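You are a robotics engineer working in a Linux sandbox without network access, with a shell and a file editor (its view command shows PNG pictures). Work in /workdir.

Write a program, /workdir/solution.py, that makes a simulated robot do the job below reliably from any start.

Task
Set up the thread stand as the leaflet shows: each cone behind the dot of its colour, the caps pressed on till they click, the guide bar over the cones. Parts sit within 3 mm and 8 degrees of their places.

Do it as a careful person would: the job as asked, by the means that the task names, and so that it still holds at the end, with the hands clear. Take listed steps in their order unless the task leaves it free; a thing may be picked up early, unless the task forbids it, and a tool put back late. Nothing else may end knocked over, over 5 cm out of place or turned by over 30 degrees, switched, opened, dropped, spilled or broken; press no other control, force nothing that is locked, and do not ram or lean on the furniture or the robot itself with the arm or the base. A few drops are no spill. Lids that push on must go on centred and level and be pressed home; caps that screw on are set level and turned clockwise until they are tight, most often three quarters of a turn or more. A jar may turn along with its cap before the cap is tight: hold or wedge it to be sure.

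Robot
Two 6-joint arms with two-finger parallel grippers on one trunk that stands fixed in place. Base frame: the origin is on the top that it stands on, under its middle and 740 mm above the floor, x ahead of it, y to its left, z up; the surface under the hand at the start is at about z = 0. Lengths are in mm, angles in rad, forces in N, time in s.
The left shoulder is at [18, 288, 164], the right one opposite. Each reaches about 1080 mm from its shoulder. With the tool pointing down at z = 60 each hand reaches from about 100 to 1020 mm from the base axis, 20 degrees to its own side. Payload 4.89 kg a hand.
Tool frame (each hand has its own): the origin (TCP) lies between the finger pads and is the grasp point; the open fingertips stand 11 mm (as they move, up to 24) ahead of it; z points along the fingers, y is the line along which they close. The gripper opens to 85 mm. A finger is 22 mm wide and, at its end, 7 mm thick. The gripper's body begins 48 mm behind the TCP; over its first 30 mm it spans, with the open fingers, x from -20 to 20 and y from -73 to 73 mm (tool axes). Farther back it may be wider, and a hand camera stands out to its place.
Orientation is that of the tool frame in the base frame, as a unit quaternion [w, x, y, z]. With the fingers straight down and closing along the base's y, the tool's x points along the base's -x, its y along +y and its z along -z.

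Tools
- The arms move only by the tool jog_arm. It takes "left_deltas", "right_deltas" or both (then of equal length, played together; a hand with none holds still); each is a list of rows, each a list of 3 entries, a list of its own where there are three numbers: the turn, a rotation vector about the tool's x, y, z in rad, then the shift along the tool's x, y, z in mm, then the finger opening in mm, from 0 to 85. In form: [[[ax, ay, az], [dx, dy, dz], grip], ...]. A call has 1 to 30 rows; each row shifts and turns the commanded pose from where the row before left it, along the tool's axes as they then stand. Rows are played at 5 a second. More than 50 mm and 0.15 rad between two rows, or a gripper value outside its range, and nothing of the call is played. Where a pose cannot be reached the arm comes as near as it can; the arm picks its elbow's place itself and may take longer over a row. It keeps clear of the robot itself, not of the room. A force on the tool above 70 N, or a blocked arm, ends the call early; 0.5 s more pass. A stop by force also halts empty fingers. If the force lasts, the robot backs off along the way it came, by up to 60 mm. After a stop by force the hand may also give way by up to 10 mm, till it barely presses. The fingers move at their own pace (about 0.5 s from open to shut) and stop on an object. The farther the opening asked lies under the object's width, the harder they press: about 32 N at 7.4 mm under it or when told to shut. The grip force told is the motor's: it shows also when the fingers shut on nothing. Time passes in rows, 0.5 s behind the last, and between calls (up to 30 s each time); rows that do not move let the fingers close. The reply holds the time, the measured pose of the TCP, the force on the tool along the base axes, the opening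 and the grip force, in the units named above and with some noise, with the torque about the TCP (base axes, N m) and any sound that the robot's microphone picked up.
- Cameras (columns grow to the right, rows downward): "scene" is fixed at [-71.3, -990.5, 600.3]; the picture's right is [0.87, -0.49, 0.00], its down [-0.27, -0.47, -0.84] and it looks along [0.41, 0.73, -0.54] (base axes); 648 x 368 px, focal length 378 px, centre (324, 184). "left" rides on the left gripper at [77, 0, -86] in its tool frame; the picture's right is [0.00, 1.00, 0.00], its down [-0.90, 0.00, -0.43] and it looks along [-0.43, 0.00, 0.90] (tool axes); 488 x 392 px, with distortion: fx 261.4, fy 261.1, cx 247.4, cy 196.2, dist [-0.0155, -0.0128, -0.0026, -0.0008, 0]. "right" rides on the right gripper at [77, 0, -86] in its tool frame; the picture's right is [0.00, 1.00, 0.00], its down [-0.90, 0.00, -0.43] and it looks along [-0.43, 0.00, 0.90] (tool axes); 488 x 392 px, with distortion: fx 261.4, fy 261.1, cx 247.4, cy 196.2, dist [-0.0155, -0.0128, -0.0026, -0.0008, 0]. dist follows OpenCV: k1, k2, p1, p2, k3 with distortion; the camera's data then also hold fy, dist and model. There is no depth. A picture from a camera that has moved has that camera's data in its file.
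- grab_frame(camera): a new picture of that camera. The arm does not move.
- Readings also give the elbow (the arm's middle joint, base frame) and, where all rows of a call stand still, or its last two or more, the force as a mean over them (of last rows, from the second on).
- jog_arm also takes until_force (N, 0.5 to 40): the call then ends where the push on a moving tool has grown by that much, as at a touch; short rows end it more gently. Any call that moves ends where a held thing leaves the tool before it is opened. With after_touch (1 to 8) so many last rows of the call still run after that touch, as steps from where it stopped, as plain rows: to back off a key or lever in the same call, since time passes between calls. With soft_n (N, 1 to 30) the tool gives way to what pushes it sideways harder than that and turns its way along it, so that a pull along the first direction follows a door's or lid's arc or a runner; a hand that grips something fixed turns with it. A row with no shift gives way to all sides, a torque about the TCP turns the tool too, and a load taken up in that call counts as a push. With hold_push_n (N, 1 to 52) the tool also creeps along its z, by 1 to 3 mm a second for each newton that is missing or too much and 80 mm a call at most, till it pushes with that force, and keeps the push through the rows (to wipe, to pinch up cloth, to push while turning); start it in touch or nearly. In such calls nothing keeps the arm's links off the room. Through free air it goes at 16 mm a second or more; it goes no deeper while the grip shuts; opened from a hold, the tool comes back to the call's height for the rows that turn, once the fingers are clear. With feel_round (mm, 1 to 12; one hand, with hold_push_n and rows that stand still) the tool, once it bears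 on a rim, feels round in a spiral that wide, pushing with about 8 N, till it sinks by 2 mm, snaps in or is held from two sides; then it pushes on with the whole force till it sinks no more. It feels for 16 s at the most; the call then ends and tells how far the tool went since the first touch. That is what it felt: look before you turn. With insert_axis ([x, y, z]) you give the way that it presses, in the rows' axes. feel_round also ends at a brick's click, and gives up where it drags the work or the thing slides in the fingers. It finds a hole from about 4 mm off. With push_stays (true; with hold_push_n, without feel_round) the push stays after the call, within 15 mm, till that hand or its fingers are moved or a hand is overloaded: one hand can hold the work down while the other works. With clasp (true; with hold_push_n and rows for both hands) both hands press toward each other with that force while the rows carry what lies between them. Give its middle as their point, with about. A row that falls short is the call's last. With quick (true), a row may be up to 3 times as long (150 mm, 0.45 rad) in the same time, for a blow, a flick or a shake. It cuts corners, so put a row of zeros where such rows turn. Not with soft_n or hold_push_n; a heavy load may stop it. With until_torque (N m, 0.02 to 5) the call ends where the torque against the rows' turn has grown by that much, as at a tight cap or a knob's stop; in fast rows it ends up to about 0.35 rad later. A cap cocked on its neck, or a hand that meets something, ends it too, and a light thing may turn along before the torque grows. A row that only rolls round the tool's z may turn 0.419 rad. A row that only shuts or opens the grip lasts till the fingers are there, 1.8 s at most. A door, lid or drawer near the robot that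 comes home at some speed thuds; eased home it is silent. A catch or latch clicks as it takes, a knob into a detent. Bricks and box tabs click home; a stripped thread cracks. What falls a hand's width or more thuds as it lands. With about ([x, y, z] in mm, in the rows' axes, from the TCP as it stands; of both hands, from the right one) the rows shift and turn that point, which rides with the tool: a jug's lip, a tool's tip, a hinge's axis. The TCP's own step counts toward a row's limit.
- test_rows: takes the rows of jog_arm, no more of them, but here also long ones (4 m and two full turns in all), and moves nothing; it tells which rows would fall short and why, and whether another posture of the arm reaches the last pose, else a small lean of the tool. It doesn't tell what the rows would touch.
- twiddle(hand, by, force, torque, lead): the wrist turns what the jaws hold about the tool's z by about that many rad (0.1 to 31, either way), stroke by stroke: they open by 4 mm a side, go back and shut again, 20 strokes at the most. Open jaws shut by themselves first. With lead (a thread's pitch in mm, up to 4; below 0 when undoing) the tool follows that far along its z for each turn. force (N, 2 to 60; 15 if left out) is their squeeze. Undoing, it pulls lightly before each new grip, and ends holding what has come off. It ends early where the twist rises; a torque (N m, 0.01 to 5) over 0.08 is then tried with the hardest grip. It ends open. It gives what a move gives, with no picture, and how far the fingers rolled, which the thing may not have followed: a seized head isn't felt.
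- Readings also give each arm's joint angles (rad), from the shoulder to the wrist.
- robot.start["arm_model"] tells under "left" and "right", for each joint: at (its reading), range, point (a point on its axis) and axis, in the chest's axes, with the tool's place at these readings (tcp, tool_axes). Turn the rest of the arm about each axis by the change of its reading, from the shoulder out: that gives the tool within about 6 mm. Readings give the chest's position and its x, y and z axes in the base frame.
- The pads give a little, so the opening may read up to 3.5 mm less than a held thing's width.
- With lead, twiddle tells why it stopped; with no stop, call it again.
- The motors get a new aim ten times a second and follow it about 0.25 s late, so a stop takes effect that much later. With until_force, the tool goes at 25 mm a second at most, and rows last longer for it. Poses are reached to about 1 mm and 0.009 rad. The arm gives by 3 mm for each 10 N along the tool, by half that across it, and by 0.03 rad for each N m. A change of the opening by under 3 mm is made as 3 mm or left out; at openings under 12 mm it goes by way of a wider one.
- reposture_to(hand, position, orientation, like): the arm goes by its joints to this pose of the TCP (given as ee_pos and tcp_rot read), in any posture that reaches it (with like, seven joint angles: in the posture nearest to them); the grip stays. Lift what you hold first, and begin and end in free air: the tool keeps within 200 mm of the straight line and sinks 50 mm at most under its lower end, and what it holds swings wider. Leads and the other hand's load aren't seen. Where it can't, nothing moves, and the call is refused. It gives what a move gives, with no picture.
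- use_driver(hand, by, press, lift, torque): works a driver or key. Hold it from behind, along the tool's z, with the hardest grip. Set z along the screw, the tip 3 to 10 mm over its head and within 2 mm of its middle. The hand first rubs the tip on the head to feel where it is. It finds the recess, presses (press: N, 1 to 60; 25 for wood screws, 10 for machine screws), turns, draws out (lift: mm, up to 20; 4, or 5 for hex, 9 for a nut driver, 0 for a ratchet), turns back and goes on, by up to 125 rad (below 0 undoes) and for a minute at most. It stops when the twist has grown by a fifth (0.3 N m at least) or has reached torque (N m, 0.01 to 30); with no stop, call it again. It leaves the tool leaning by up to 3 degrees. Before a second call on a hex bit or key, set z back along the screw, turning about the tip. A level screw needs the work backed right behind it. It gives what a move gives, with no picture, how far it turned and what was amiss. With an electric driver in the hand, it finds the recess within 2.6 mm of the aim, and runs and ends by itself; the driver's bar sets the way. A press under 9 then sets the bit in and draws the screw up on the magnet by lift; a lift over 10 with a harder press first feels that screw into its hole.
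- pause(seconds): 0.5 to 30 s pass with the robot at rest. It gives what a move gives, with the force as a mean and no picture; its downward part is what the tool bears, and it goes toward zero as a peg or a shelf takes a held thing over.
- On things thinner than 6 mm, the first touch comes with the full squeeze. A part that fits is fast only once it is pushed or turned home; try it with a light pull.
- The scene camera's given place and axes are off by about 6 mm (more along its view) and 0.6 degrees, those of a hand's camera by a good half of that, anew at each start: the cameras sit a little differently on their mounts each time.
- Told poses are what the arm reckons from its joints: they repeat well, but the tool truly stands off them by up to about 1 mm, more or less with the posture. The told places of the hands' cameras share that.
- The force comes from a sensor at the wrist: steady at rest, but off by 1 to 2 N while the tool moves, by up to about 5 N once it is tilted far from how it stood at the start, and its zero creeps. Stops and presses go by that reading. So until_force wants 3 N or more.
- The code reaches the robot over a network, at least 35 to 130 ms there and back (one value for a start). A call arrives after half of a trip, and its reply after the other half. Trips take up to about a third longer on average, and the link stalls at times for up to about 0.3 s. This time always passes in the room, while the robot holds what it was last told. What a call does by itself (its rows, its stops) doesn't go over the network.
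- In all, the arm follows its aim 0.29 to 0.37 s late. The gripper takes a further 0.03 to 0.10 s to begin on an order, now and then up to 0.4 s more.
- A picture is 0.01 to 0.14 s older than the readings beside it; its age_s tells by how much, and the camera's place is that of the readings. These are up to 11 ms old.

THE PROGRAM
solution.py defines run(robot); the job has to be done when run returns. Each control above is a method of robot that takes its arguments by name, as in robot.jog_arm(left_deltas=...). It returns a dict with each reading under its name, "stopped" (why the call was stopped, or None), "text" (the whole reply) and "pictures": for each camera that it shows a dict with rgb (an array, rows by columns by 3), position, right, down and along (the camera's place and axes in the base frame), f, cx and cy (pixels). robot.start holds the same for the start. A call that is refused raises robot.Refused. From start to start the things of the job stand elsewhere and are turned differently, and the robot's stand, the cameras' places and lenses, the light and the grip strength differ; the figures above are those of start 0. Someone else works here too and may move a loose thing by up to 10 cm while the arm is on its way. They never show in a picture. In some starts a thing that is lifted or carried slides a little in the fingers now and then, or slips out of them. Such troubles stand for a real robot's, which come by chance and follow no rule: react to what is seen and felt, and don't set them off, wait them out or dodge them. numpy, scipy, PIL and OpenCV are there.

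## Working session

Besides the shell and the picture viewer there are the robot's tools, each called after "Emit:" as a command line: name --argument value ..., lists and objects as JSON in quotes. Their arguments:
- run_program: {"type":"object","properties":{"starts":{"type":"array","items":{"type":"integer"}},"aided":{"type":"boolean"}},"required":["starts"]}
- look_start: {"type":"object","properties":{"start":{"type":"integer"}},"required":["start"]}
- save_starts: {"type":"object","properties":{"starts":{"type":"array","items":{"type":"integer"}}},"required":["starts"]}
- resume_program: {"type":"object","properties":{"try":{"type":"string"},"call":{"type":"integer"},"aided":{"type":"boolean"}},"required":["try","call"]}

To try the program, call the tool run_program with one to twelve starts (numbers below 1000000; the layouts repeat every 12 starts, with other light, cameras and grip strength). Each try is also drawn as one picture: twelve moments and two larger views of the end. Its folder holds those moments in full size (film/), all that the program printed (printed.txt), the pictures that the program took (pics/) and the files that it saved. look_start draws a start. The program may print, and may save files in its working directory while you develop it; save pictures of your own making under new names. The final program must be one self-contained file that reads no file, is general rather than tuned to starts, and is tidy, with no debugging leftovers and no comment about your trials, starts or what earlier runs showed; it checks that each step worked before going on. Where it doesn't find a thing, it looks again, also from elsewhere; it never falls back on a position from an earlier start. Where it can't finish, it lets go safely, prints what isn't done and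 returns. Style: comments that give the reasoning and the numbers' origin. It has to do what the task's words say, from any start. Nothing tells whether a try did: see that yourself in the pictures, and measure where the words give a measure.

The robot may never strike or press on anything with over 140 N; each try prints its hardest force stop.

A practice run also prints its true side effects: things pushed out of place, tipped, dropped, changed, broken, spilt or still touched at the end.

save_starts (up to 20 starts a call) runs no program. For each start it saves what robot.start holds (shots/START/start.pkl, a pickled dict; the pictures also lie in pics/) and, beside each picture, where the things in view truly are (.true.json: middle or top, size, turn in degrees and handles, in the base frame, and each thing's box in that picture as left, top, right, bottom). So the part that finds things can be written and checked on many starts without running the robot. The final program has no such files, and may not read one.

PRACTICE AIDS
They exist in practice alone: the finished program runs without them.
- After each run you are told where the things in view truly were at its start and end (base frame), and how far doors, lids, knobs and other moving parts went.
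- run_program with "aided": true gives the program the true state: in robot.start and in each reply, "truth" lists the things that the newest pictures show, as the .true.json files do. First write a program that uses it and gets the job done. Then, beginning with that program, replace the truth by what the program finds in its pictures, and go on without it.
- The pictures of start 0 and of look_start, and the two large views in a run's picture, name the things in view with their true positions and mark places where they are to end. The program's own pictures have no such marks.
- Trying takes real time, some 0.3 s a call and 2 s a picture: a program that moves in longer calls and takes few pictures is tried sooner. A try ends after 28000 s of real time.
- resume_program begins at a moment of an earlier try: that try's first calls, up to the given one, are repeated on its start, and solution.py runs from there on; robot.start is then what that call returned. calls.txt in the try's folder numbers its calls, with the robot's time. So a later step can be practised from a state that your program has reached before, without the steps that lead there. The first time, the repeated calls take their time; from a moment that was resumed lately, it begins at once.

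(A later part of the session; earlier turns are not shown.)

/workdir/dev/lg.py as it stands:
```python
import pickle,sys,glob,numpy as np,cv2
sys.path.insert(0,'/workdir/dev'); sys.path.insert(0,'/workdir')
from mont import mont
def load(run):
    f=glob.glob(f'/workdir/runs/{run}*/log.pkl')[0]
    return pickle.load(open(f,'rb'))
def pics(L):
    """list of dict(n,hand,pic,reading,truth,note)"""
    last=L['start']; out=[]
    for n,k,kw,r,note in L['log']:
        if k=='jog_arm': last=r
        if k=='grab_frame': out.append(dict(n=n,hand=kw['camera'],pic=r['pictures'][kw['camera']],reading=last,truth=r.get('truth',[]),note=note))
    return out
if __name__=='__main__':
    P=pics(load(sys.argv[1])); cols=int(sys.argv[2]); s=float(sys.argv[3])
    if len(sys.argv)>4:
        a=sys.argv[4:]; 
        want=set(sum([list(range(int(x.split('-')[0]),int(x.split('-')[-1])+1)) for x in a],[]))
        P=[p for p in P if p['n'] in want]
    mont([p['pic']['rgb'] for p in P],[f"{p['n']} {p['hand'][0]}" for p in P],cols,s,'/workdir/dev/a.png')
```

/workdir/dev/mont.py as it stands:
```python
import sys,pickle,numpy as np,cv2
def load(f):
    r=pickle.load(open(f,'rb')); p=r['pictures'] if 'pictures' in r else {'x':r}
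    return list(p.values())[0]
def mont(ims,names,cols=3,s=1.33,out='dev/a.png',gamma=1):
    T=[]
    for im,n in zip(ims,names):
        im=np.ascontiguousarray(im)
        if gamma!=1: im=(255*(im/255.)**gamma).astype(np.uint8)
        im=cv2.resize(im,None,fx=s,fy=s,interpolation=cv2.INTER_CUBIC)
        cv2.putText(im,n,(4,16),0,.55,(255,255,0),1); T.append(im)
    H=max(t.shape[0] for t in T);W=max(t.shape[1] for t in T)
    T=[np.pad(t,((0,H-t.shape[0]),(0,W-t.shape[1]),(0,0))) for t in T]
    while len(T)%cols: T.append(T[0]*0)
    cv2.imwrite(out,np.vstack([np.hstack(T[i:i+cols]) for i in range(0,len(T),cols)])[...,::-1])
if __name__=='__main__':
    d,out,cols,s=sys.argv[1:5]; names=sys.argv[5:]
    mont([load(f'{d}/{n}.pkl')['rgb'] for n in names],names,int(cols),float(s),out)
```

View /workdir/runs/050_start106/film.png

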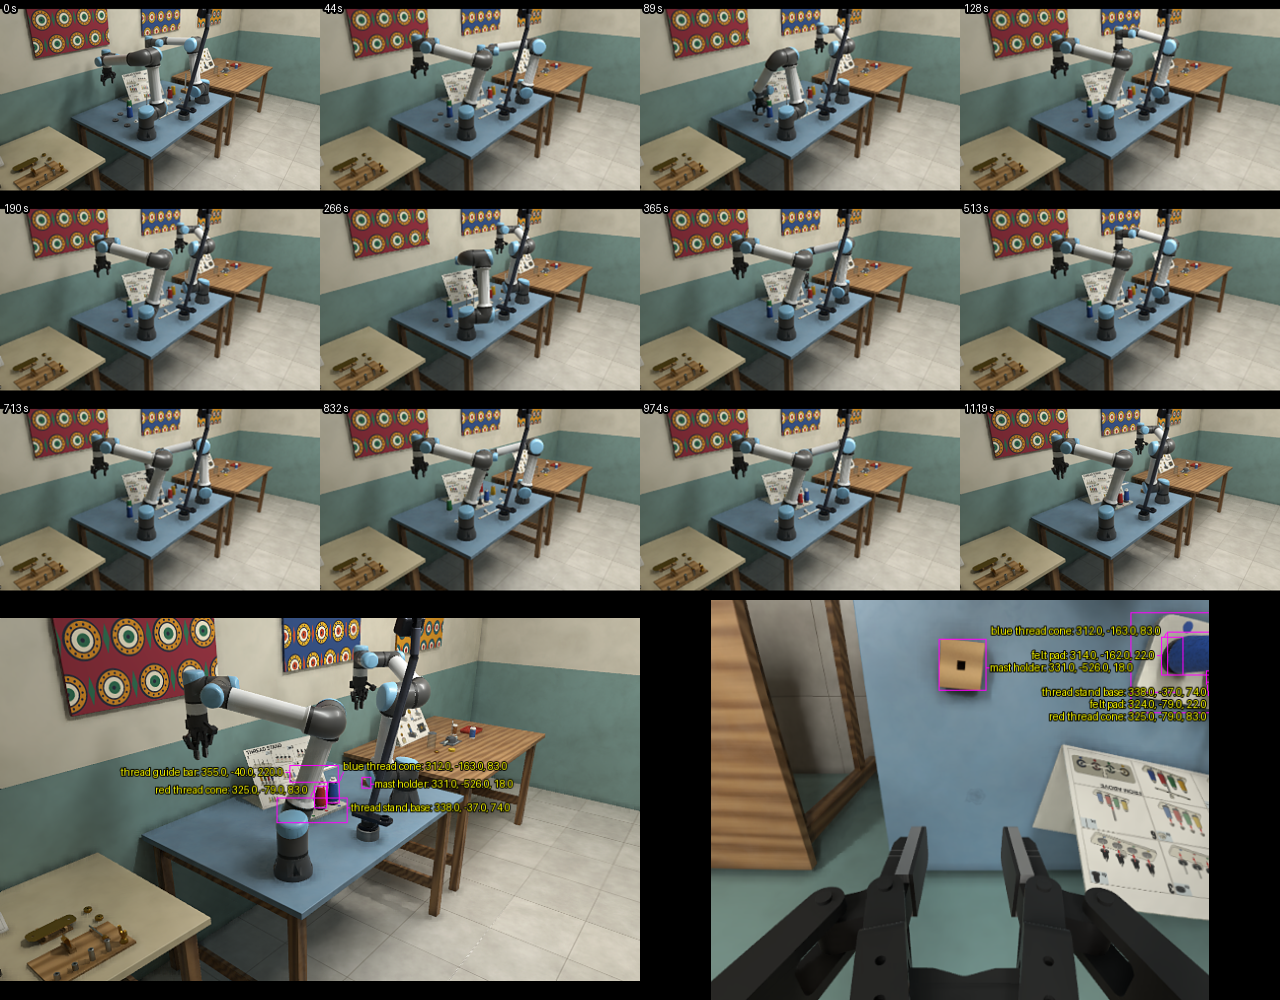

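```bash
cd /workdir && ls runs/050_start105 runs/050_start105/film && ls runs/050_start105/pics | tail -8 && cat dev/pm.py && cat dev/res.py
```

```text
runs/050_start105:
calls.txt
film
film.png
pics
printed.txt
solution.py

runs/050_start105/film:
00_0s.png
01_61s.png
02_102s.png
03_165s.png
04_263s.png
05_363s.png
06_555s.png
07_725s.png
08_893s.png
09_1107s.png
10_1295s.png
11_1514s.png
960_right.json
960_right.png
963_right.json
963_right.png
976_left.json
976_left.png
979_left.json
979_left.png
# pm.py RUN cols scale lo-hi ... : montage of a run's own pictures
import sys,glob,os,cv2,numpy as np
sys.path.insert(0,'/workdir/dev')
from mont import mont
d=glob.glob(f'/workdir/runs/{sys.argv[1]}*')[0]
want=set(sum([list(range(int(x.split('-')[0]),int(x.split('-')[-1])+1)) for x in sys.argv[4:]],[]))
F=sorted((int(os.path.basename(f).split('_')[0]),f) for f in glob.glob(d+'/pics/*.png'))
F=[(n,f) for n,f in F if n in want]
mont([cv2.imread(f)[...,::-1] for n,f in F],[os.path.basename(f)[:-4] for n,f in F],int(sys.argv[2]),float(sys.argv[3]),'/workdir/dev/a.png')
print([n for n,f in F])
# res.py RUN STEP : replays a try offline up to the start of step STEP (0..17), writes dev/xr.py, prints the call to resume from
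import sys,pickle,glob,importlib.util,base64,io,contextlib
sys.path.insert(0,'/workdir/dev')
from lg import load
FIRST=[]
class Stop(BaseException): pass
class Fake:
    class Refused(Exception): pass
    def __init__(s,L): s.start=L['start']; s.log=L['log']; s.n=0
    def __getattr__(s,k):
        def call(**kw):
            n,kk,_,r,_=s.log[s.n]
            if kk!=k: print('replay diverges at',n,kk,k); raise Stop
            s.n+=1; return r
        return call
def module(run):
    f=glob.glob(f'/workdir/runs/{run}*/solution.py')[0]
    sp=importlib.util.spec_from_file_location('old',f); m=importlib.util.module_from_spec(sp); sys.modules['old']=m; sp.loader.exec_module(m); return m
def snap(j):
    T=lambda t: t and (t.kind,t.frame.tolist())
    return dict(places=FIRST,arms=[(a.mount.tolist(),a.table_tint.tolist(),float(a.table_light)) for a in j.arms],active=j.arms.index(j.active),
        stand=T(j.stand),leaflet=T(j.leaflet),colours=[int(c) for c in j.colours],loose=[T(t) for t in j.loose],fitted=[((k[0],tuple(map(float,k[1]))),T(t)) for k,t in j.fitted.items()])
XR='''
_S = %r
def _ready(j, *a):
    T = lambda t: t and Thing(t[0], np.array(t[1]))
    for a, (m, t, l) in zip(j.arms, _S['arms']): a.mount, a.table_tint, a.table_light = np.array(m), np.array(t, np.float32), l
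    j.active = j.arms[_S['active']]; j.stand = T(_S['stand']); j.leaflet = T(_S['leaflet']); j.colours = _S['colours']
    j.loose = [T(t) for t in _S['loose']]; j.fitted = {k: T(t) for k, t in _S['fitted']}
    j.table = cv2.convexHull(np.float32([(0, -650), (700, -650), (700, 550), (0, 550)]))
Job.get_ready = _ready
_fit = Job.fit
class _End(BaseException): pass
def _fit2(j, kind, place):
    if len(j.fitted) >= %d: raise Trouble('end of test')
    if (kind, place) not in j.fitted: _fit(j, kind, place)
Job.fit = _fit2
'''
if __name__=='__main__':
    run,step=sys.argv[1],int(sys.argv[2]); end=int(sys.argv[3]) if len(sys.argv)>3 else 18
    L=load(run); m=module(run); F=Fake(L); fit=m.Job.fit
    def hook(j,*a):
        if not FIRST: FIRST.extend(t.point.tolist() for t in j.loose)
        if len(j.fitted)==step:
            open('/workdir/dev/xr.py','w').write(XR%(snap(j),end))
            n=F.n
            while L['log'][n-1][1]!='jog_arm': n-=1
            print('resume at call',n); raise Stop
        return fit(j,*a)
    m.Job.fit=hook
    try: m._run(F)
    except Stop: pass
```

```bash
cd /workdir && cat > dev/ends.py <<'E'
# ends.py RUN back cols scale : the picture `back` from the end of each try of a run
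import sys,glob,os,cv2
sys.path.insert(0,'/workdir/dev')
from mont import mont
run=sys.argv[1]; backs=[int(b) for b in sys.argv[2].split(',')]
D=sorted(glob.glob(f'/workdir/runs/{run}_start*'),key=lambda d:int(d.split('start')[-1]))
if len(sys.argv)>5: D=[d for d in D if d.split('start')[-1] in sys.argv[5:]]
I=[];N=[]
for d in D:
    F=sorted((int(os.path.basename(f).split('_')[0]),f) for f in glob.glob(d+'/pics/*.png'))
    for b in backs:
        f=F[-b][1]; I.append(cv2.imread(f)[...,::-1]); N.append(d.split('start')[-1]+' '+os.path.basename(f)[:-4])
mont(I,N,int(sys.argv[3]),float(sys.argv[4]),'/workdir/dev/a.png')
E
python3 dev/ends.py 050 1 4 0.8; sed -n '/def check/,$p' dev/src/60_job.py | head -150
```

```text
    def check(self, kind, place):
        """Books a part as fitted if it shows in its place. The arms keep clear of that place in any case."""
        self.fitted[kind, place] = Thing(kind, frame_of((*place, SEAT[kind])))
        try:
            seen = self.seen_in_place(kind, place)
        finally:
            del self.fitted[kind, place]
        if seen:
            self.fitted[kind, place] = seen
        return bool(seen)

    def fit(self, kind, place):
        """One step of the leaflet. After any trouble the hand is freed and the whole table is looked at anew."""
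        for attempt in range(TRIES):
            self.attempt = attempt
            try:
                if attempt:
                    self.fitted.pop((kind, place), None)
                    self.free_hand(self.active)
                    self.look_again(attempt // 3)
                    there = self.check(kind, place)
                    self.find_missing(self.missing() | Counter(mast=self.mast_may_lie and not there))
                    if there and kind == 'cap':
                        self.press_dropped_cap(place)
                    if there:
                        return
                arm, thing = self.take(kind, placed(self.stand.frame, (*place, ENTRY[kind])))
                if not thing.stands:
                    raise Trouble(f'the {kind} had fallen and is stood up first')
                self.put_on(arm, place)
                if self.check(kind, place):
                    return
                raise Trouble(f'the {kind} does not show in its place')
            except (Trouble, self.robot.Refused) as trouble:
                print(f'Trying again: {trouble}.')
                note('trouble', kind, str(trouble))
        raise Trouble(f'the {kind} could not be fitted')

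    def steps(self):
        pins = [(PIN_X, y) for y in ROW]
        return ([('pad', pin) for pin in pins] + [('holder', pin) for pin in pins]
                + [(THREADS[colour], pin) for colour, pin in zip(self.colours, pins)] + [('cap', pin) for pin in pins]
                + [('mast', (SOCKET_X, 0)), ('bar', (SOCKET_X, 0))])

    def clear_hands(self):
        """Sets down what is held, if need be right where it is, and takes the hand away."""
        arm = self.active or self.arms[0]
        try:
            self.free_hand(arm)
            self.travel(arm, self.parked(arm))
        except Trouble:
            if arm.load:
                self.lower(arm, arm.q[2])
                self.let_go(arm)
            arm.follow([raised(arm.q, PARK[2] - arm.q[2])], guard=2 * TOUCH)

    def run(self):
        for attempt in range(TRIES // 3):
            try:
                self.get_ready(attempt)
                break
            except (Trouble, self.robot.Refused) as trouble:
                print(f'Looking again: {trouble}.')
        else:
            print('Not done: nothing is fitted, as the stand could not be measured.')
            return
        steps = self.steps()
        try:
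            for kind, place in steps:
                if kind == 'bar':
                    place = tuple(placed(self.fitted['mast', place].frame, MAST_LENGTH * UP)[:2])
                self.fit(kind, place)
            print('The thread stand is set up.')
        except (Trouble, self.robot.Refused) as trouble:
            print(f'Not done: {trouble}. Still to fit:', ', '.join(kind for kind, _ in steps[len(self.fitted):]))
        try:
            self.clear_hands()
        except (Trouble, self.robot.Refused) as trouble:
            print(f'The hand could not be taken away: {trouble}.')


def run(robot):
    Job(robot).run()
```

View /workdir/dev/a.png

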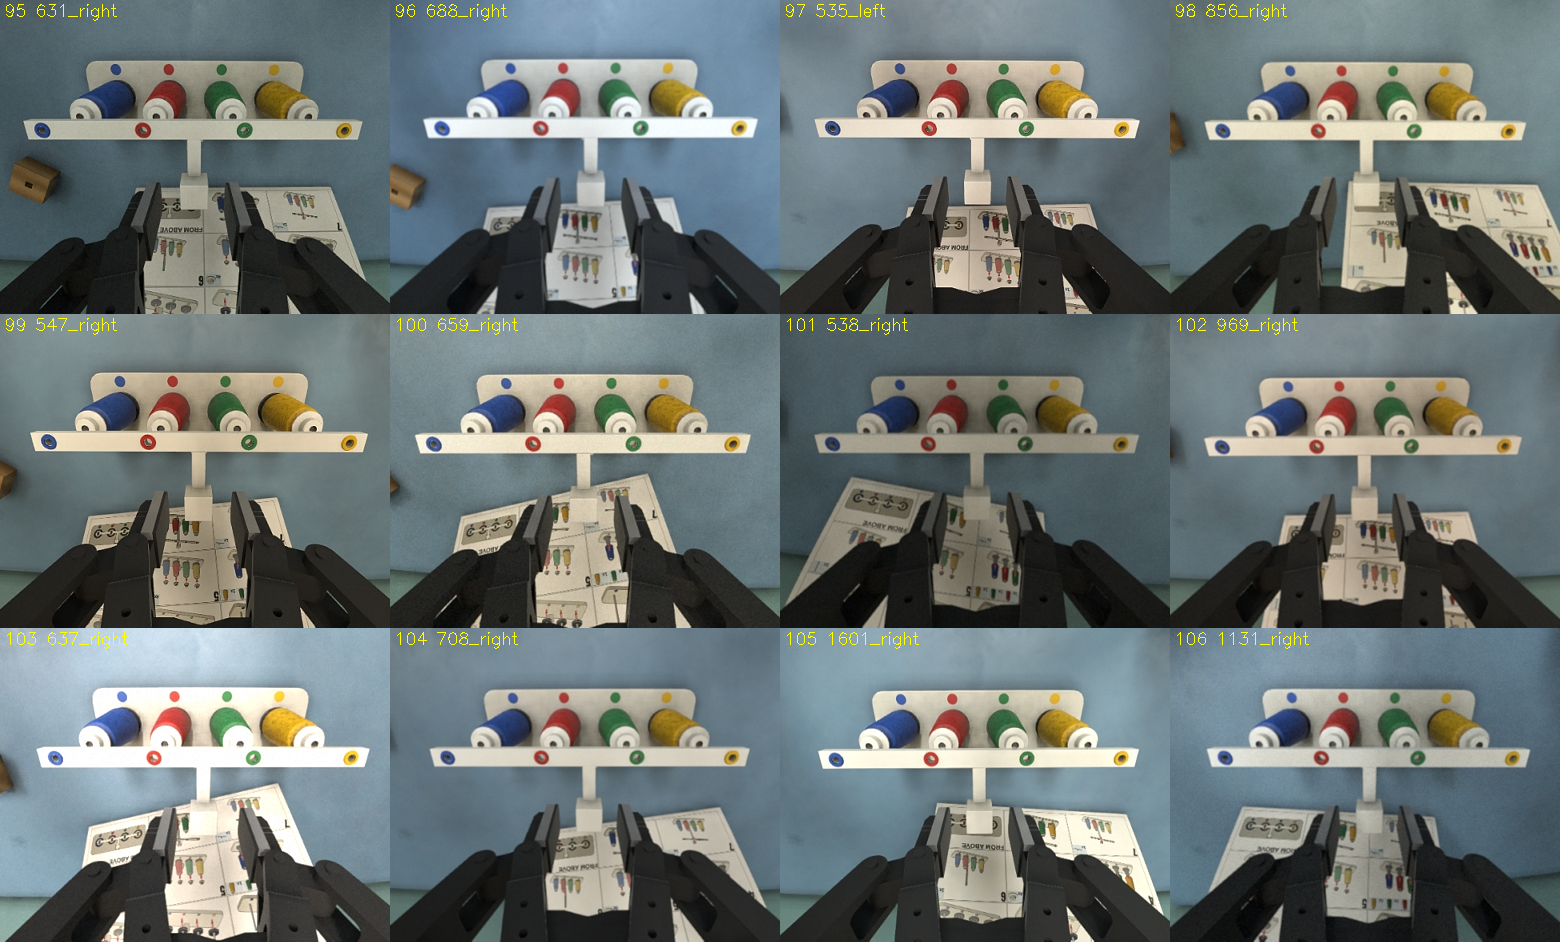

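```bash
cd /workdir && for d in runs/050_start*; do echo $d snaps $(grep -c -i snap $d/calls.txt) thud $(grep -c -i thud $d/calls.txt); done; head -5 runs/050_start105/calls.txt | cut -c1-300; grep -n -i -E "short|block|stop|left the" runs/050_start105/calls.txt | cut -c1-260 | head -50
```

```text
runs/050_start100 snaps 0 thud 0
runs/050_start101 snaps 0 thud 0
runs/050_start102 snaps 0 thud 0
runs/050_start103 snaps 0 thud 0
runs/050_start104 snaps 0 thud 0
runs/050_start105 snaps 0 thud 0
runs/050_start106 snaps 0 thud 0
runs/050_start95 snaps 0 thud 0
runs/050_start96 snaps 0 thud 0
runs/050_start97 snaps 0 thud 0
runs/050_start98 snaps 0 thud 0
runs/050_start99 snaps 0 thud 0
1 1.6 s jog_arm
2 3.1 s jog_arm
3 5.8 s jog_arm
4 8.2 s jog_arm
5 8.3 s test_rows
```

```bash
cd /workdir && cat dev/src/55_fallen.py
```

```text
# ---------------------------------------------------------------------------------------------------------------
# Parts that have fallen, and may lie in any way.
# ---------------------------------------------------------------------------------------------------------------

LYING = 2.1                            # the pitch of a cap on its side; little more, and it tips onto its head
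FAIR_MATCH, SURE_MATCH = 0.43, 0.62    # a half-hidden part still reaches the first; look-alikes stay under about 0.5


def masking(things, kind):
    """The pieces of known things that may hide a part, or that it can't be told from by its colour."""
    own = PIECES[kind][0][0]
    return [points for thing in things for (colour, _), points in zip(PIECES[thing.kind], thing.pieces())
            if own in (colour, METAL) or points[:, 2].max() > 40]


def stray_patches(views, kind, things):
    """Places, on the table or at the plate's height, where a part's colour shows and no known thing accounts for it."""
    plan = Plan(views, masking(things, kind))
    patches = [patch for z in (6.0, 24.0) for patch in plan.patches(PIECES[kind][0][0], z, 250, 12000)]
    leaflets, places = [thing for thing in things if thing.kind == 'leaflet'], []
    for place in [patch.mean(0) for patch in sorted(patches, key=len, reverse=True)]:
        in_front = all(placed(np.linalg.inv(leaflet.frame), (*place, 0))[0] < 15 for leaflet in leaflets)
        if in_front and all(np.linalg.norm(place - other) > 50 for other in places):
            places.append(place)
    return places


def likeliest(fits):
    """One that stands, on its foot or head, is the likelier where a leaning one fits hardly better."""
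    return max(fits, key=lambda thing: thing.match + 0.05 * (abs(np.sin(thing.pitch)) < 1e-6))


def find_fallen(views, kind, place, things):
    """A part near a place, however it lies. It is set on the table and the low things there in the way in which it
    covers most of its colour, and least else, in these views."""
    colour, behind = PIECES[kind][0][0], masking(things, kind)
    pieces = [points for own, points in PIECES[kind] if own == colour]
    skin = Thing(kind, np.eye(4)).skin()
    middle, reach = (skin.min(0) + skin.max(0)) / 2, max(45, np.ptp(skin, axis=0).max() / 3)
    worths = [np.where(view.cover(behind, 2) | (view.labels == HIDDEN), 0, 2.0 * shows(view.labels, colour) - 1)
              for view in views]

    def best_lie(low, high, ground):
        def resting(x):
            frame = pitched((*x[:2], 0), *x[2:]) @ frame_of(-middle)
            return frame_of(ground.overlap(placed(frame, skin), 0) * UP) @ frame

        def cost(x):
            frame = resting(x)
            return -sum(worth[view.cover([placed(frame, points) for points in pieces])].sum()
                        for view, worth in zip(views, worths))

        bounds = [(x - reach, x + reach) for x in place] + [(-np.pi, np.pi), (low * np.pi / 4, high * np.pi / 4)]
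        x = differential_evolution(cost, bounds, strategy='randtobest1bin', popsize=9, maxiter=35, tol=0.01,
                                   polish=False, seed=0).x
        thing = refined(views, Thing(kind, resting(x)), (2, 2, 0.7, 0.05, 0.05 * (low < high)))
        return Thing(kind, thing.frame, np.sqrt(thing.match * agreement(views, kind, thing.frame[None], behind)[0]))

    # The search is apt to stick at one way of lying, so each range of pitch (in eighths of a turn) has its own; a pad
    # or a mast is the same either way up. Shadows may pass for a part's colour, so the edges choose among the results.
    first, last = {'pad': (0, 2), 'mast': (1, 2), 'bar': (-4, 4)}.get(kind, (0, 4))
    ranges = [(i, i + 1) for i in range(first, last)]
    ranges += [(i, i) for i in (0, 2 if kind == 'mast' else 4) if first <= i <= last]
    ground = Room(things, below=40)
    found = [best_lie(low, high, ground) for low, high in ranges]
    if colour in THREADS:              # a cone that falls over a pin may hang on the holder's top
        found.append(best_lie(0, 0, Room(things, below=80)))
    return likeliest(found)


def find_cap_on_plate(views, stand, others):
    """A cap on the plate, white on white, shows by its edges alone, so each way of lying is tried at each place."""
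    ground, skin = Room([stand, *others], below=40), Thing('cap', np.eye(4)).skin()[::8]
    plate, *known = [piece for thing in (stand, *others) for piece in thing.pieces()]
    known += [placed(stand.frame, circle(DOT_RADIUS, DOT_Z, (0, y))) for y in ROW]
    slopes = []                        # of each view's brightness, and where no known edge accounts for them
    for view in views:
        rim = view.cover([plate], 2) & ~binary_erosion(view.cover([plate[plate[:, 2] > PLATE_TOP / 2]]), iterations=2)
        slopes.append((*np.gradient(cv2.GaussianBlur(view.smooth.mean(2), (0, 0), 0.7)),
                       ~(view.cover(known, 2) | rim | (view.labels == HIDDEN))))
    lies = [(0, 0), (0, np.pi), *itertools.product(np.arange(16) * np.pi / 8, (0.4, 0.8, 1.2, 1.7, LYING, 2.7))]
    # An outline changes with the direction of view, so it is worked out anew for each tile of 42 by 42 mm.
    tile, guesses = box_corners(*[np.arange(-20, 21, 2.5)] * 2, (0,)), []
    for middle, lie in itertools.product(box_corners((8, 51, 94), np.arange(-149, 150, 42.5), (0,)), lies):
        frames = np.repeat(pitched((0, 0, 0), *lie)[None], len(tile), 0)
        frames[:, :3, 3] = placed(stand.frame, middle + tile)
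        frames[:, 2, 3] += ground.overlap(placed(frames, skin), 0)
        good = seen = 0
        for view, (down, right, shown) in zip(views, slopes):
            points, normals, _ = view.outline('cap', frames[len(tile) // 2], rims=True, spacing=5)
            pixels = view.project(placed(frames, points))
            across = np.abs(view.pick(right, pixels) * normals[:, 0] + view.pick(down, pixels) * normals[:, 1])
            visible = view.pick(shown, pixels)
            good, seen = good + (visible * np.minimum(across / 5, 1)).sum(1), seen + visible.sum(1)
        scores = good / (seen + 60)
        guesses.append(Thing('cap', frames[scores.argmax()], scores.max()))
    found = []
    for guess in sorted(guesses, key=lambda guess: -guess.match)[:30]:
        thing = refined(views, guess, (2, 2, 1.5, 0.15, 0.15 * (not guess.is_level)))
        found.append(Thing('cap', thing.frame, np.sqrt(thing.match * guess.match)))
    return likeliest(found)
```

```bash
cd /workdir && sed -n '1,/def check/p' dev/src/60_job.py
```

```text
# ---------------------------------------------------------------------------------------------------------------
# The job.
# ---------------------------------------------------------------------------------------------------------------

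@dataclass(frozen=True)
class Grip:
    opening: float                     # before the grip: some 5 mm free on each side, more where the part may lean
    width: float                       # of the part where it is held
    height: float                      # of that place on the part's axis
    depth: float = 0.0                 # how far the fingertips go down past it
    squeeze: float = 0.0               # the opening asked for; 0 gives the full 32 N


GRIPS = {
    # Felt squashes, and its hole with it: at 46 of 54 mm the pad is held with 3 N; from 42 mm on it binds on the pin.
    'pad': Grip(64, 46.4, 4.5, 2.7, squeeze=46), 'holder': Grip(41, 29, 31), 'cap': Grip(33, 22, 5.2),
    'mast': Grip(30, 12, 160), 'bar': Grip(38, 24, 5.5), **dict.fromkeys(THREADS.values(), Grip(58, 44.5, 73)),
}
# A fallen part is best taken at its middle, so that it doesn't swing. The other grips are for cramped places.
FALLEN_GRIPS = {
    'pad': [Grip(68, 46.4, 4.5, 2, squeeze=46), Grip(61, 46.4, 4.5, 0, squeeze=46)],
    'holder': [Grip(58, 32, 24, 9), Grip(41, 29, 34, 5), Grip(54, 46, 2, 3), Grip(54, 46, 2, 0.5)],
    'cap': [Grip(48, 35, 2.5, 6), Grip(43, 35, 2.5, 2)],
    'mast': [Grip(26, 12, height, 3.5) for height in (105, 75, 135, 45, 165)],
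    'bar': [Grip(40, 24, 13, 6)],
    **dict.fromkeys(THREADS.values(), [Grip(68, 49, 55, 10), Grip(57, 45, 80, 4), Grip(65, 54, 20, 4)]),
}
# How far from upright a part may be let go and still fall onto its foot: about 0.6 of the angle at which it tips.
RIGHTS_ITSELF = {'pad': 0.85, 'holder': 0.55, 'cap': 0.7, 'mast': 0.01, 'bar': 0.6,
                 **dict.fromkeys(THREADS.values(), 0.3)}
# Heights of a part's underside where it meets what it goes on or into, and where it is home.
ENTRY = {**dict.fromkeys(GRIPS, PIN_TOP), 'mast': SOCKET_TOP, 'bar': PLATE_TOP + MAST_LENGTH}
SEAT = {'pad': PLATE_TOP, 'holder': PLATE_TOP + 9, **dict.fromkeys(THREADS.values(), PLATE_TOP + 13), 'cap': 137,
        'mast': PLATE_TOP, 'bar': PLATE_TOP + MAST_LENGTH - 20}

# Poses of the left hand (mirrored for the right) that show the table from the arms' feet to the leaflet. They are
# high enough to need no knowledge of what stands there.
SURVEY = [(340, 40, 420, 0, 0.3), (430, 190, 420, 0, 0), (400, 330, 420, -0.2, 0.5), (400, 590, 420, 0.25, 0.4),
          (450, 470, 420, 0, 0.05)]
BESIDE_FEET = [(260, 640, 420, 0.4, 0.7), (180, 80, 420, 0, 0.4)]      # for the strip that the shoulders hide in those
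PARK = (420, 520, 430, 0, 0)
# Poses in the stand's frame whose heights, turns and leans tell a camera's shift from its turn.
CALIBRATION = [(20, -30, 290, 0.9, 0), (20, 30, 290, -0.9, 0), (40, 0, 300, 0, 0.5), (43, -40, 190, 0, 0),
               (43, 40, 190, 0, 0.4)]
# Yaw and tilt for looks from four sides, and for spare ones where an arm's foot or the leaflet is in the way.
ALL_ROUND = [(0, -0.25), (1.4, -0.25), (0, 0.8), (-1.4, -0.25), (0.9, 0.7), (-0.9, 0.7), (2.4, -0.3), (-2.4, -0.3),
             (0, 0.3)]
IN_VIEW = (-15, 0, 200)                # a point of the tool frame that the camera sees well over the fingers
TILTS = (-0.8, 1.1)                    # with the fingertips on the table, camera and plug box then clear it by 10 mm
# The chamfers catch a part within about 1.5 mm, so places 2 mm apart leave no gap; depth (x) is the least sure.
PECKS = [(0, 0), (0, 0), (2, 0), (-2, 0), (1, 1.8), (-1, -1.8), (1, -1.8), (-1, 1.8), (4, 0), (-4, 0)]
TOUCH = 4.0                            # the force reading is off by up to 2 N while the tool moves
SLIDE = 30.0                           # allowed for a part that slides down in the fingers
HOVER = 70.0
TRIES = 16                             # for one step; standing a fallen part up takes one or two of them


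def righting_tilt(rise):
    """The hand's tilt at which a held part stands upright, from the part's axis in the tool frame."""
    return np.arctan2(rise[0], -rise[2])


def needs_two_turns(kind, pitch):
    """The hand can't lean far enough to stand up a part that is on its head; that one is laid on its side first."""
    return abs(wrap(pitch)) > LYING + 0.2 and kind != 'bar'


def shortfall(kind, tilt):
    """By how much the hand fails to lean far enough to stand a part up safely, if that takes this tilt."""
    return max(0.0, abs(tilt - np.clip(tilt, *TILTS)) - RIGHTS_ITSELF[kind] / 2)


class Job:
    def __init__(self, robot):
        self.robot = robot
        self.arms = [Arm(robot, hand) for hand in ('left', 'right')]
        self.active = None             # the arm at work; the other is parked
        self.table = self.stand = self.colours = self.leaflet = None
        self.loose = []
        self.fitted = {}               # by kind and place; in the stand's frame
        self.views = []                # of the last survey
        self.last_held = None          # where a part last left the fingers
        self.attempt = 0               # at the present step
        self.random = np.random.default_rng(0)
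        self.stood_mast = None         # the mast, if it was stood on the table
        self.mast_may_lie = False      # from the hand's going for it till it is stood up again

    # --- Moving ------------------------------------------------------------------------------------------------

    def things(self):
        on_stand = [Thing(thing.kind, self.stand.frame @ thing.frame) for thing in self.fitted.values()]
        return [thing for thing in (self.stand, self.leaflet) if thing] + on_stand + self.loose

    def whim(self):
        """A chance addition to a choice's cost that grows with the attempts, so that a failure isn't just repeated."""
        return self.random.uniform(0, max(0, self.attempt - 1) / 2)

    def other(self, arm):
        return self.arms[1 - self.arms.index(arm)]

    @staticmethod
    def parked(arm):
        return np.array(PARK) * [1, arm.side, 1, 1, 1]

    @staticmethod
    def tool_points(arm):
        return np.vstack([hand_points(arm.hold.opening), arm.load.skin()]) if arm.load else hand_points(arm.opening)

    def is_free(self, arm, q, points, margin=0):
        """Whether a pose is in reach, with the wrist over the table and hand and load clear of the robot. The robot
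        keeps its links apart by itself, but it doesn't know what the hand holds."""
        links, other = arm.links(q), self.other(arm)
        return (links is not None and all(min(start[2], end[2]) > radius + 52 for start, end, radius in links[3:7])
                and self_clearance(links, q, points, POST + other.links(self.parked(other))) > margin)

    def route(self, arm, goal, then=()):
        """Straight up, across at a height that clears everything, and straight down to the goal.
        None if the arm can't go that way and on through the poses `then`."""
        room, points = Room(self.things()), self.tool_points(arm)
        start, goal = arm.q, arm.unwound(goal)
        flat = arm.sweep(raised(start, -start[2]), raised(goal, -goal[2]))
        least = max(room.overlap(placed(frame_of(q[:3], axes(q)), points), 15) for q in flat)
        least += SLIDE + 10 if arm.load else 20
        low, high = sorted((start[2], goal[2]))
        levels = [max(least, z) for z in (high, low, 150)] + [least + extra for extra in (50, 100, 200)]
        # A long load that brushes the arm turns in the fingers, so it gets a wider berth if there is one.
        for berth, level in itertools.product((25, 0) if arm.load else (0,), dict.fromkeys(levels)):
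            path = [raised(q, level) for q in flat]
            is_clear = all(self.is_free(arm, q, points) and room.arm_overlap(arm.links(q), q, points, 15) < -19
                           and (not berth or self.is_free(arm, q, arm.load.skin(), berth)) for q in path[1:])
            if is_clear and arm.can_follow(path + [goal, *then]):
                return path + [goal]
        return None

    def go_to_first(self, options, height=0.0):
        """Goes to a height over the first pose of these (arm, pose) that has a clear way, and returns that pair."""
        for arm, q in itertools.islice(options, 60):
            self.use(arm)
            path = self.route(arm, raised(q, height), then=[q])
            if path:
                arm.follow(path)
                return arm, q
        return None, None

    def travel(self, arm, goal):
        if self.go_to_first([(arm, goal)])[0] is None:
            raise Trouble(f'no clear way for the {arm.hand} arm to {goal[:3].round()}')

    def use(self, arm):
        if self.active not in (None, arm):
            self.travel(self.active, self.parked(self.active))
        self.active = arm

    @staticmethod
    def lower(arm, depth, step=5, guard=TOUCH):
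        """Straight down. Returns True if it touched something."""
        return arm.follow([raised(arm.q, -depth)], step, guard)

    # --- Looking -----------------------------------------------------------------------------------------------

    def look(self, arm):
        picture = self.robot.grab_frame(camera=arm.hand)['pictures'][arm.hand]
        other = self.other(arm)
        return View(arm, picture, POST + (arm.links(arm.q) or [])[:5] + (other.links(other.q) or []))

    def survey(self, repeat):
        """Looks at the whole table; if that is a repeat, more fully and from a little elsewhere each time."""
        shift = pose(turn(2.4 * repeat * UP) @ (35, 0, 0), 0.15 * (-1) ** repeat) * bool(repeat)
        self.views = []
        for arm in sorted(self.arms, key=lambda arm: arm is not self.active):
            for q in np.array(SURVEY + BESIDE_FEET * bool(repeat)) * [1, arm.side, 1, arm.side, 1]:
                if self.go_to_first([(arm, q + shift), (arm, q)])[0]:
                    if arm.opening < 85:
                        arm.grip(85)
                    self.views.append(self.look(arm))
        if not self.views:
            raise Trouble('no clear way to look at the table')

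    def find_things(self):
        plan = Plan(self.views)
        self.table = find_table(plan)
        self.leaflet = find_leaflet(plan, self.stand) or self.leaflet
        self.loose = find_parts(plan, [thing for thing in (self.stand, self.leaflet) if thing])
        # The thin, mirroring mast shows badly from afar, so it is taken to stand where it should till a close look.
        if self.missing()['mast']:
            blocks = [thing for thing in self.loose if thing.kind == 'block']
            self.loose += [self.stood_mast] if self.stood_mast else [
                Thing('mast', block.frame @ frame_of(MAST_IN_BLOCK * UP)) for block in blocks[:1]]

    def missing(self):
        return Counter(kind for kind, _ in self.steps()) - Counter(thing.kind for thing in self.things())

    def get_ready(self, repeat):
        """Lifts the hands clear, finds everything and calibrates both cameras."""
        for arm in self.arms:
            arm.follow([raised(arm.q, PARK[2] - arm.q[2])])
        for arm in self.arms:
            arm.follow(arm.sweep(arm.q, self.parked(arm)))
        self.survey(repeat)
        stand, self.colours = find_stand(self.views)
        if stand is None:
            raise Trouble('the stand is not to be seen')
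        own = {arm: [view for view in self.views if view.arm is arm] for arm in self.arms}
        for arm in self.arms:
            self.stand = fit_stand(own[arm], stand, self.colours, 25, True) or stand
        self.find_things()
        for arm in self.arms[::-1]:
            for q in CALIBRATION:
                if self.go_to_first([(arm, pose(placed(self.stand.frame, q[:3]), self.stand.yaw + q[3], q[4]))])[0]:
                    own[arm].append(self.look(arm))
            stand = fit_stand(own[arm], self.stand, self.colours, 25, True)
            if stand is None:
                raise Trouble('the dots do not agree between the pictures')
            self.stand = stand
        self.find_things()
        self.find_missing(self.missing())

    def look_again(self, repeat):
        """Finds everything anew. A part that shows at a new place may have fallen, and counts as missing for now."""
        before = [thing for thing in self.loose if thing.stands]
        self.survey(repeat)
        # What has fallen may cover the dots. Nothing is fitted till they show again.
        self.stand = fit_stand(self.views, self.stand, self.colours, 10) or find_stand(self.views)[0] or self.stand
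        self.find_things()
        self.loose = [thing for thing in self.loose if thing.kind in ('block', 'mast') or any(
            old.kind == thing.kind and np.linalg.norm(old.point - thing.point) < 6 for old in before)]

    def look_round(self, place):
        """Views of a place from up to four sides. If the hands can't get round it, those of the survey are added."""
        room, points, views = Room(self.things()), hand_points(85), []
        for yaw, tilt in itertools.takewhile(lambda _: len(views) < 4, ALL_ROUND):
            q = pose((*place, 15), yaw, tilt)
            q[:3] -= axes(q) @ IN_VIEW
            q[2] += max(0, 25 + room.overlap(placed(frame_of(q[:3], axes(q)), points), 15))
            arms = sorted(self.arms, key=lambda arm: np.linalg.norm(arm.foot - q[:3]) - 250 * (arm is self.active))
            arm, _ = self.go_to_first([(arm, q) for arm in arms if self.is_free(arm, q, points)])
            if arm:
                views.append(self.look(arm))
        if len(views) < 2:
            views += [view for view in self.views if view.label_at(view.project(np.r_[place, 0])) != HIDDEN]
        return views

    def find_missing(self, wanted):
        """Looks from all round at the places where missing parts may be, the nearest to where one fell first. A fair
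        match has to wait till the other places are seen, as it may be a look-alike."""
        for kind, count in wanted.items():
            fair = []
            places = stray_patches(self.views, kind, self.things())
            places = [place for place in places if inside(self.table, place) > 5]
            if self.last_held is not None:
                places = sorted(places, key=lambda place: np.linalg.norm(place - self.last_held))[:3] + [self.last_held]
            note('strays', kind, np.array(places))
            for _ in range(count):
                while places and not any(thing.match > SURE_MATCH for thing in fair):
                    place = places.pop(0)
                    views = self.look_round(place)
                    if views:
                        thing = find_fallen(views, kind, place, self.things())
                        note('fallen', kind, thing.frame, thing.pitch, thing.match, place, _pack(views, self.things()))
                        if not (kind == 'mast' and thing.stands):
                            fair.append(thing)
                if kind == 'cap' and not any(thing.match > SURE_MATCH for thing in fair):
< truncated lines 263-377 >
        parts = sorted((thing for thing in self.loose if thing.kind == kind),
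                       key=lambda thing: np.linalg.norm(thing.point - mouth))
        self.mast_may_lie = kind == 'mast'
        if not parts:
            raise Trouble(f'no {kind} is to be seen')
        parts = [thing for thing in parts if not thing.stands or thing.point[2] > PLATE_TOP / 2] or parts
        for thing in parts:
            for grip in [GRIPS[kind]] if thing.stands else FALLEN_GRIPS[kind]:
                for arm in self.arms:
                    arm.opening = grip.opening
                arm, q = self.go_to_first(self.grip_options(thing, grip, mouth), HOVER)
                if arm:
                    self.close_on(arm, thing, grip, q)
                    return arm, thing
        if not (kind == 'mast' and parts[0].stands):
            self.nudge(parts[0])
        raise Trouble(f'no grip on the {kind} clears its neighbours')

    def pushes(self, thing):
        """Arms, poses behind a thing and shifts from there that push it into the open, the best first."""
        others, skin, points = [other for other in self.things() if other is not thing], thing.skin(), hand_points(0)
        middle, low = skin.mean(0), skin[:, 2].min()
        room, whole_room = Room(others, above=low + 2), Room(self.things(), above=low + 2)

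        def openness(place):
            """The hand widens upward, so it needs more distance from a tall piece than from a low one."""
            return min(60, *(-inside(footprint(piece), place) - min(piece[:, 2].max() - low, 130) / 5
                             for piece in room.pieces))

        def has_room(shift):
            from_edge = inside(self.table, middle + shift)
            return room.overlap(skin + shift, 0) < 2 and from_edge > min(100, inside(self.table, middle))

        options = []
        for bearing in self.stand.yaw + np.arange(16) * np.pi / 8:
            way = turn(bearing * UP)[:, 0]
            lengths = list(itertools.takewhile(lambda length: has_room(length * way), range(10, 70, 10)))
            behind = -((skin - middle) @ way)[np.abs(np.cross(skin - middle, way)[:, 2]) < 15].min(initial=-10)
            postures = itertools.product(self.arms, range(4), (0, 0.4, -0.4, 0.8, -0.7), (3, 12))
            for arm, quarter, tilt, height in postures:
                q = pose(middle - (behind + 17) * way, bearing + quarter * np.pi / 2, tilt)
                q[:3] -= axes(q)[:, 2] * fingertip(0)
                q[2] = low + height - (points @ axes(q)[2]).min()

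                def is_clear(length, room=room):
                    at = q + [*(length * way), 0, 0]
                    return self.is_free(arm, at, points, 8) and room.arm_overlap(arm.links(at), at, points, 3) < -1

                if lengths and height < np.ptp(skin[:, 2]) - 3 and is_clear(0, whole_room):
                    for length in itertools.takewhile(lambda length: is_clear(length + 8), lengths):
                        cost = 5 * abs(tilt) + height + abs(wrap(q[3])) - openness(middle + length * way) - length / 8
                        options.append((cost + 10 * self.whim(), arm, arm.unwound(q), (length + 8) * way))
        return [option[1:] for option in sorted(options, key=lambda option: option[0])]

    def nudge(self, thing):
        """Pushes a thing into the open with the shut fingertips, low down so that it slides or rolls."""
        for arm in self.arms:
            arm.opening = 0.0
        for arm, q, shift in self.pushes(thing)[:60]:
            if self.go_to_first([(arm, q)], 20)[0]:
                note('nudge', thing.kind, q, shift)
                if not arm.follow([q], 5, TOUCH):
                    arm.follow([q + [*shift, 0, 0]], 5, 2 * TOUCH)
                    arm.follow([arm.q - [*(6 * unit(shift)), 0, 0]])
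                self.last_held = (thing.skin().mean(0) + shift)[:2]
                return

    def close_on(self, arm, thing, grip, q):
        """Goes down round a thing, grips it and lifts it. It may have been moved, so it is looked at on the way."""
        seen = self.locate(self.look(arm), thing)
        q = self.grip_pose(seen, grip, q[3] + wrap(seen.yaw - thing.yaw), q[4])
        arm.follow([raised(q, HOVER - 15)])
        if arm.follow([q], 5, TOUCH) and arm.q[2] > q[2] + 2:
            raise Trouble(f'the hand touched something {arm.q[2] - q[2]:.0f} mm short of the {thing.kind}')
        # In the hand's shadow colours may mislead, so edges will do as well: a part 6 mm off fits under half of them.
        view = self.look(arm)
        if thing.stands and refined([view], seen, (1, 1, 0.4, 0, 0), reaches=(2, 1.5)).match < 0.6:
            if np.linalg.norm(self.locate(view, seen).point - seen.point) > 3:
                raise Trouble(f'the {thing.kind} is not between the fingers')
        width = arm.grip(grip.squeeze)
        if not arm.holds() or abs(width - grip.width) > 4:
            arm.grip(grip.opening)
            raise Trouble(f'the fingers shut to {width} mm on the {thing.kind}')
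        # The jaws bring the part to their middle, and square ones in line with them.
        held = np.linalg.inv(frame_of(*arm.measured())) @ seen.frame
        across, rise = [0, np.copysign(1, held[1, 1]), 0], unit(held[:3, 2] * [1, 0, 1])
        arm.load = Thing(thing.kind, frame_of(held[:3, 3] * [1, 0, 1], np.c_[np.cross(across, rise), across, rise]))
        arm.hold = grip
        self.loose.remove(thing)
        arm.follow([raised(arm.q, 40)], 10)

    def let_go(self, arm):
        """Opens the fingers no wider than they came in. A mast on the table rocks as they leave it, and tips once it
        leans by 6 mm at their height; so they first wait at 2 mm from it."""
        if arm.load.kind == 'mast':
            for _ in range(2):
                arm.grip(arm.hold.width + 4)
        arm.grip(arm.hold.opening)
        self.last_held, arm.load = self.load_point(arm)[:2], None

    def free_places(self, arm, tilt):
        """Poses at which the held part touches the table well clear of everything, the best first. An arm's shoulder
        sweeps 220 mm round its foot, low enough to knock over a mast or a cone."""
        room, points, things = Room(self.things(), above=0), self.tool_points(arm), self.things()
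        size = np.ptp(Thing(arm.load.kind, np.eye(4)).skin(), axis=0).max()
        places = [place for place in box_corners(range(160, 560, 40), range(-640, 641, 40), (0,))
                  if inside(self.table, place) > 110
                  and min(np.linalg.norm(place - each.foot) for each in self.arms) > (275 if size > 100 else 180)]

        def cost(place):
            free = min(60 + size / 2, inside(self.table, place) - 50, *(gap(place[:2], thing) for thing in things))
            return np.linalg.norm(place - arm.point) - 8 * free + 100 * self.whim()

        for place in sorted(places, key=cost):
            for yaw in np.pi / 4 * np.array([0, 1, -1, 2, -2, 3, -3]):
                frame = axes(pose(place, yaw, tilt))
                q = pose([*(place - frame @ arm.load.skin().mean(0))[:2], -(points @ frame[2]).min()], yaw, tilt)
                if self.is_free(arm, q, points, 25) and room.arm_overlap(arm.links(q), q, points, 25) < -10:
                    yield arm, q

    def can_be_righted(self, arm, q):
        """Whether the held part, laid down at this pose, could be taken from there so as to be stood up."""
        thing = Thing(arm.load.kind, frame_of(q[:3], axes(q)) @ arm.load.frame)
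        return any(shortfall(thing.kind, righting_tilt(axes(at).T @ thing.frame[:3, 2])) == 0
                   for _, at in self.grip_options(thing, FALLEN_GRIPS[thing.kind][0], thing.point)[:1])

    def set_down(self, arm):
        """Stands the held part on a free place of the table. If the hand can't lean that far, the part is laid on its
        side where it can be taken better."""
        kind, needed, lying = arm.load.kind, righting_tilt(arm.load.frame[:3, 2]), arm.q[4]
        if needs_two_turns(kind, lying - needed):
            lying = min(wrap(needed + LYING), wrap(needed - LYING), key=lambda tilt: abs(tilt - np.mean(TILTS)))
        choices = [self.free_places(arm, tilt) for tilt in np.clip(needed, *TILTS) * np.array([1, 0.85, 0.7, 0.5])
                   if abs(tilt - needed) < RIGHTS_ITSELF[kind] or kind == 'bar']
        choices += [(option for option in itertools.islice(self.free_places(arm, lying), 80)
                     if self.can_be_righted(*option)), self.free_places(arm, lying)]
        if not any(self.go_to_first(options, SLIDE + 10)[0] for options in choices):
            raise Trouble(f'no free place for the {kind}')
        note('set_down', kind, arm.q, needed)
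        if not self.lower(arm, SLIDE + 2, step=3):
            self.lower(arm, 16, step=1.5)
        thing = Thing(kind, frame_of(*arm.measured()) @ arm.load.frame)
        self.let_go(arm)
        self.loose.append(thing)
        if kind == 'mast' and thing.stands:
            self.stood_mast, self.mast_may_lie = Thing(kind, upright(thing.point * [1, 1, 0], thing.yaw)), False

    def free_hand(self, arm):
        if arm.load:
            (self.set_down if arm.holds() else self.let_go)(arm)

    # --- Fitting -----------------------------------------------------------------------------------------------

    @staticmethod
    def pose_for_load(arm, point, yaw):
        """The pose at which the held part stands upright with its underside at a point."""
        q = pose(point, yaw, righting_tilt(arm.load.frame[:3, 2]))
        return pose(point - axes(q) @ arm.load.point, yaw, q[4])

    @staticmethod
    def load_point(arm):
        return placed(frame_of(*arm.measured()), arm.load.point)

    def bring(self, arm, point):
        """Moves the held part's underside to a point close by, reckoned from where the arm truly rests."""
        return arm.follow([arm.q + [*(point - self.load_point(arm)), 0, 0]], 10, 2 * TOUCH)

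    def measure_load(self, arm):
        """Finds, in one picture, the stand's place and how the part sits in the fingers."""
        view, load = self.look(arm), arm.load
        stand = fit_stand([view], self.stand, self.colours, 10)
        if stand is None:
            raise Trouble('the dots are not where they were')
        self.stand = stand
        pivot = np.array([0, 0, fingertip(arm.hold.width) - 5])
        squash = np.diag([1, arm.width / 54 if load.kind == 'pad' else 1, 1, 1])

        def held_at(x):
            return frame_of(pivot + x[:3], turn((0, x[3], 0))) @ frame_of(-pivot) @ load.frame

        x, share = fit_outline([view], load.kind, lambda x: view.tool @ held_at(x) @ squash, (1, 0.5, 0.5, 0.01))
        note('load', load.kind, view.tool @ held_at(x) @ squash, x, share)
        # A part that doesn't fit its outline has slid. Touch will tell how far, but a pad is held too lightly for that.
        if share > 0.3:
            arm.load = Thing(load.kind, held_at(x))
        elif load.kind == 'pad':
            raise Trouble('the pad has tipped in the fingers')

    def enter(self, arm, place):
        """Lowers the held part 7 mm past the mouth of its place. If it lands on the rim, it is lifted, measured anew
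        and tried beside there."""
        gripped, kind = arm.load, arm.load.kind

        def over(height, aside=(0, 0)):
            return placed(self.stand.frame, (*np.add(place, aside), ENTRY[kind] + height))

        self.travel(arm, self.pose_for_load(arm, over(SLIDE + 5), self.stand.yaw))
        for aside in PECKS:
            self.measure_load(arm)
            arm.follow([self.pose_for_load(arm, over(SLIDE, aside), self.stand.yaw)])
            touched = self.bring(arm, over(12, aside)) or self.bring(arm, over(4, aside))
            if not (touched or self.lower(arm, 11, step=1.5)):
                # No touch is no proof: a lightly held pad tips out of the way, and the stand may have been moved.
                self.measure_load(arm)
                if np.linalg.norm(self.load_point(arm) - over(-7)) < 4:
                    return
            note('peck', kind, aside, self.load_point(arm) - over(0))
            if self.load_point(arm)[2] > over(3)[2]:
                # An early touch tells how far the part has slid; the picture took that for a shift sideways.
                tool = frame_of(*arm.measured())
                held = tool @ gripped.frame
                held[2, 3] = over(0)[2]
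                arm.load = Thing(kind, np.linalg.inv(tool) @ held)
            arm.follow([raised(arm.q, over(SLIDE)[2] - self.load_point(arm)[2])], 10)
        raise Trouble(f'the {kind} does not go in')

    def press_cap(self, arm):
        """Presses with 20 N, and with 32 N if no click is heard: push fits take up to 30 N."""
        clicks = arm.clicks
        for force in (20, 32):
            if arm.clicks == clicks:
                self.lower(arm, 20, step=1.5, guard=force)
        return arm.clicks > clicks

    def put_on(self, arm, place):
        """Brings the held part to its place on the stand (x, y in the stand's frame) and lets go of it there."""
        kind, clicks = arm.load.kind, arm.clicks
        self.enter(arm, place)

        def to_seat():
            return self.load_point(arm)[2] - self.stand.point[2] - SEAT[kind]

        # A pad slides down by itself. Held so lightly, it would tip off if hand and pin came a millimetre out of line.
        if kind == 'holder':
            # The pin's top comes up to the palm before a holder is down; it slides the last of the way.
            hand = placed(frame_of(arm.q[:3], axes(arm.q)), hand_points(arm.hold.opening))
            self.lower(arm, min(-Room([self.stand]).overlap(hand, 3) - 5, to_seat() - 3), guard=8)
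        elif kind == 'cap':
            if not (arm.clicks > clicks or self.press_cap(arm) or abs(to_seat()) < 2):
                raise Trouble('the cap does not click')
            note('seat', kind, to_seat(), arm.clicks - clicks)
        elif kind != 'pad':
            if not self.lower(arm, to_seat() - 6, guard=8) or to_seat() > SLIDE:
                self.lower(arm, 16, step=1.5, guard=6)
            note('seat', kind, to_seat(), 0)
            if not -3 < to_seat() < SLIDE:
                raise Trouble(f'the {kind} stops {to_seat():.0f} mm over its seat')
        self.let_go(arm)

    def press_dropped_cap(self, place):
        """A cap that has slipped onto its pin is pressed home with the shut fingertips."""
        arm, top = self.active, placed(self.stand.frame, (*place, SEAT['cap'] + CAP_HEIGHT + fingertip(0)))
        arm.grip(0)
        self.travel(arm, pose(top + 12 * UP, self.stand.yaw))
        self.press_cap(arm)
        short = arm.point[2] - top[2]
        arm.follow([raised(arm.q, 30)])
        arm.grip(GRIPS['cap'].opening)
        note('pressed', 'cap', short)
        if short > 3:
            raise Trouble(f'the cap stops {short:.0f} mm over its seat')

    def check(self, kind, place):
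```

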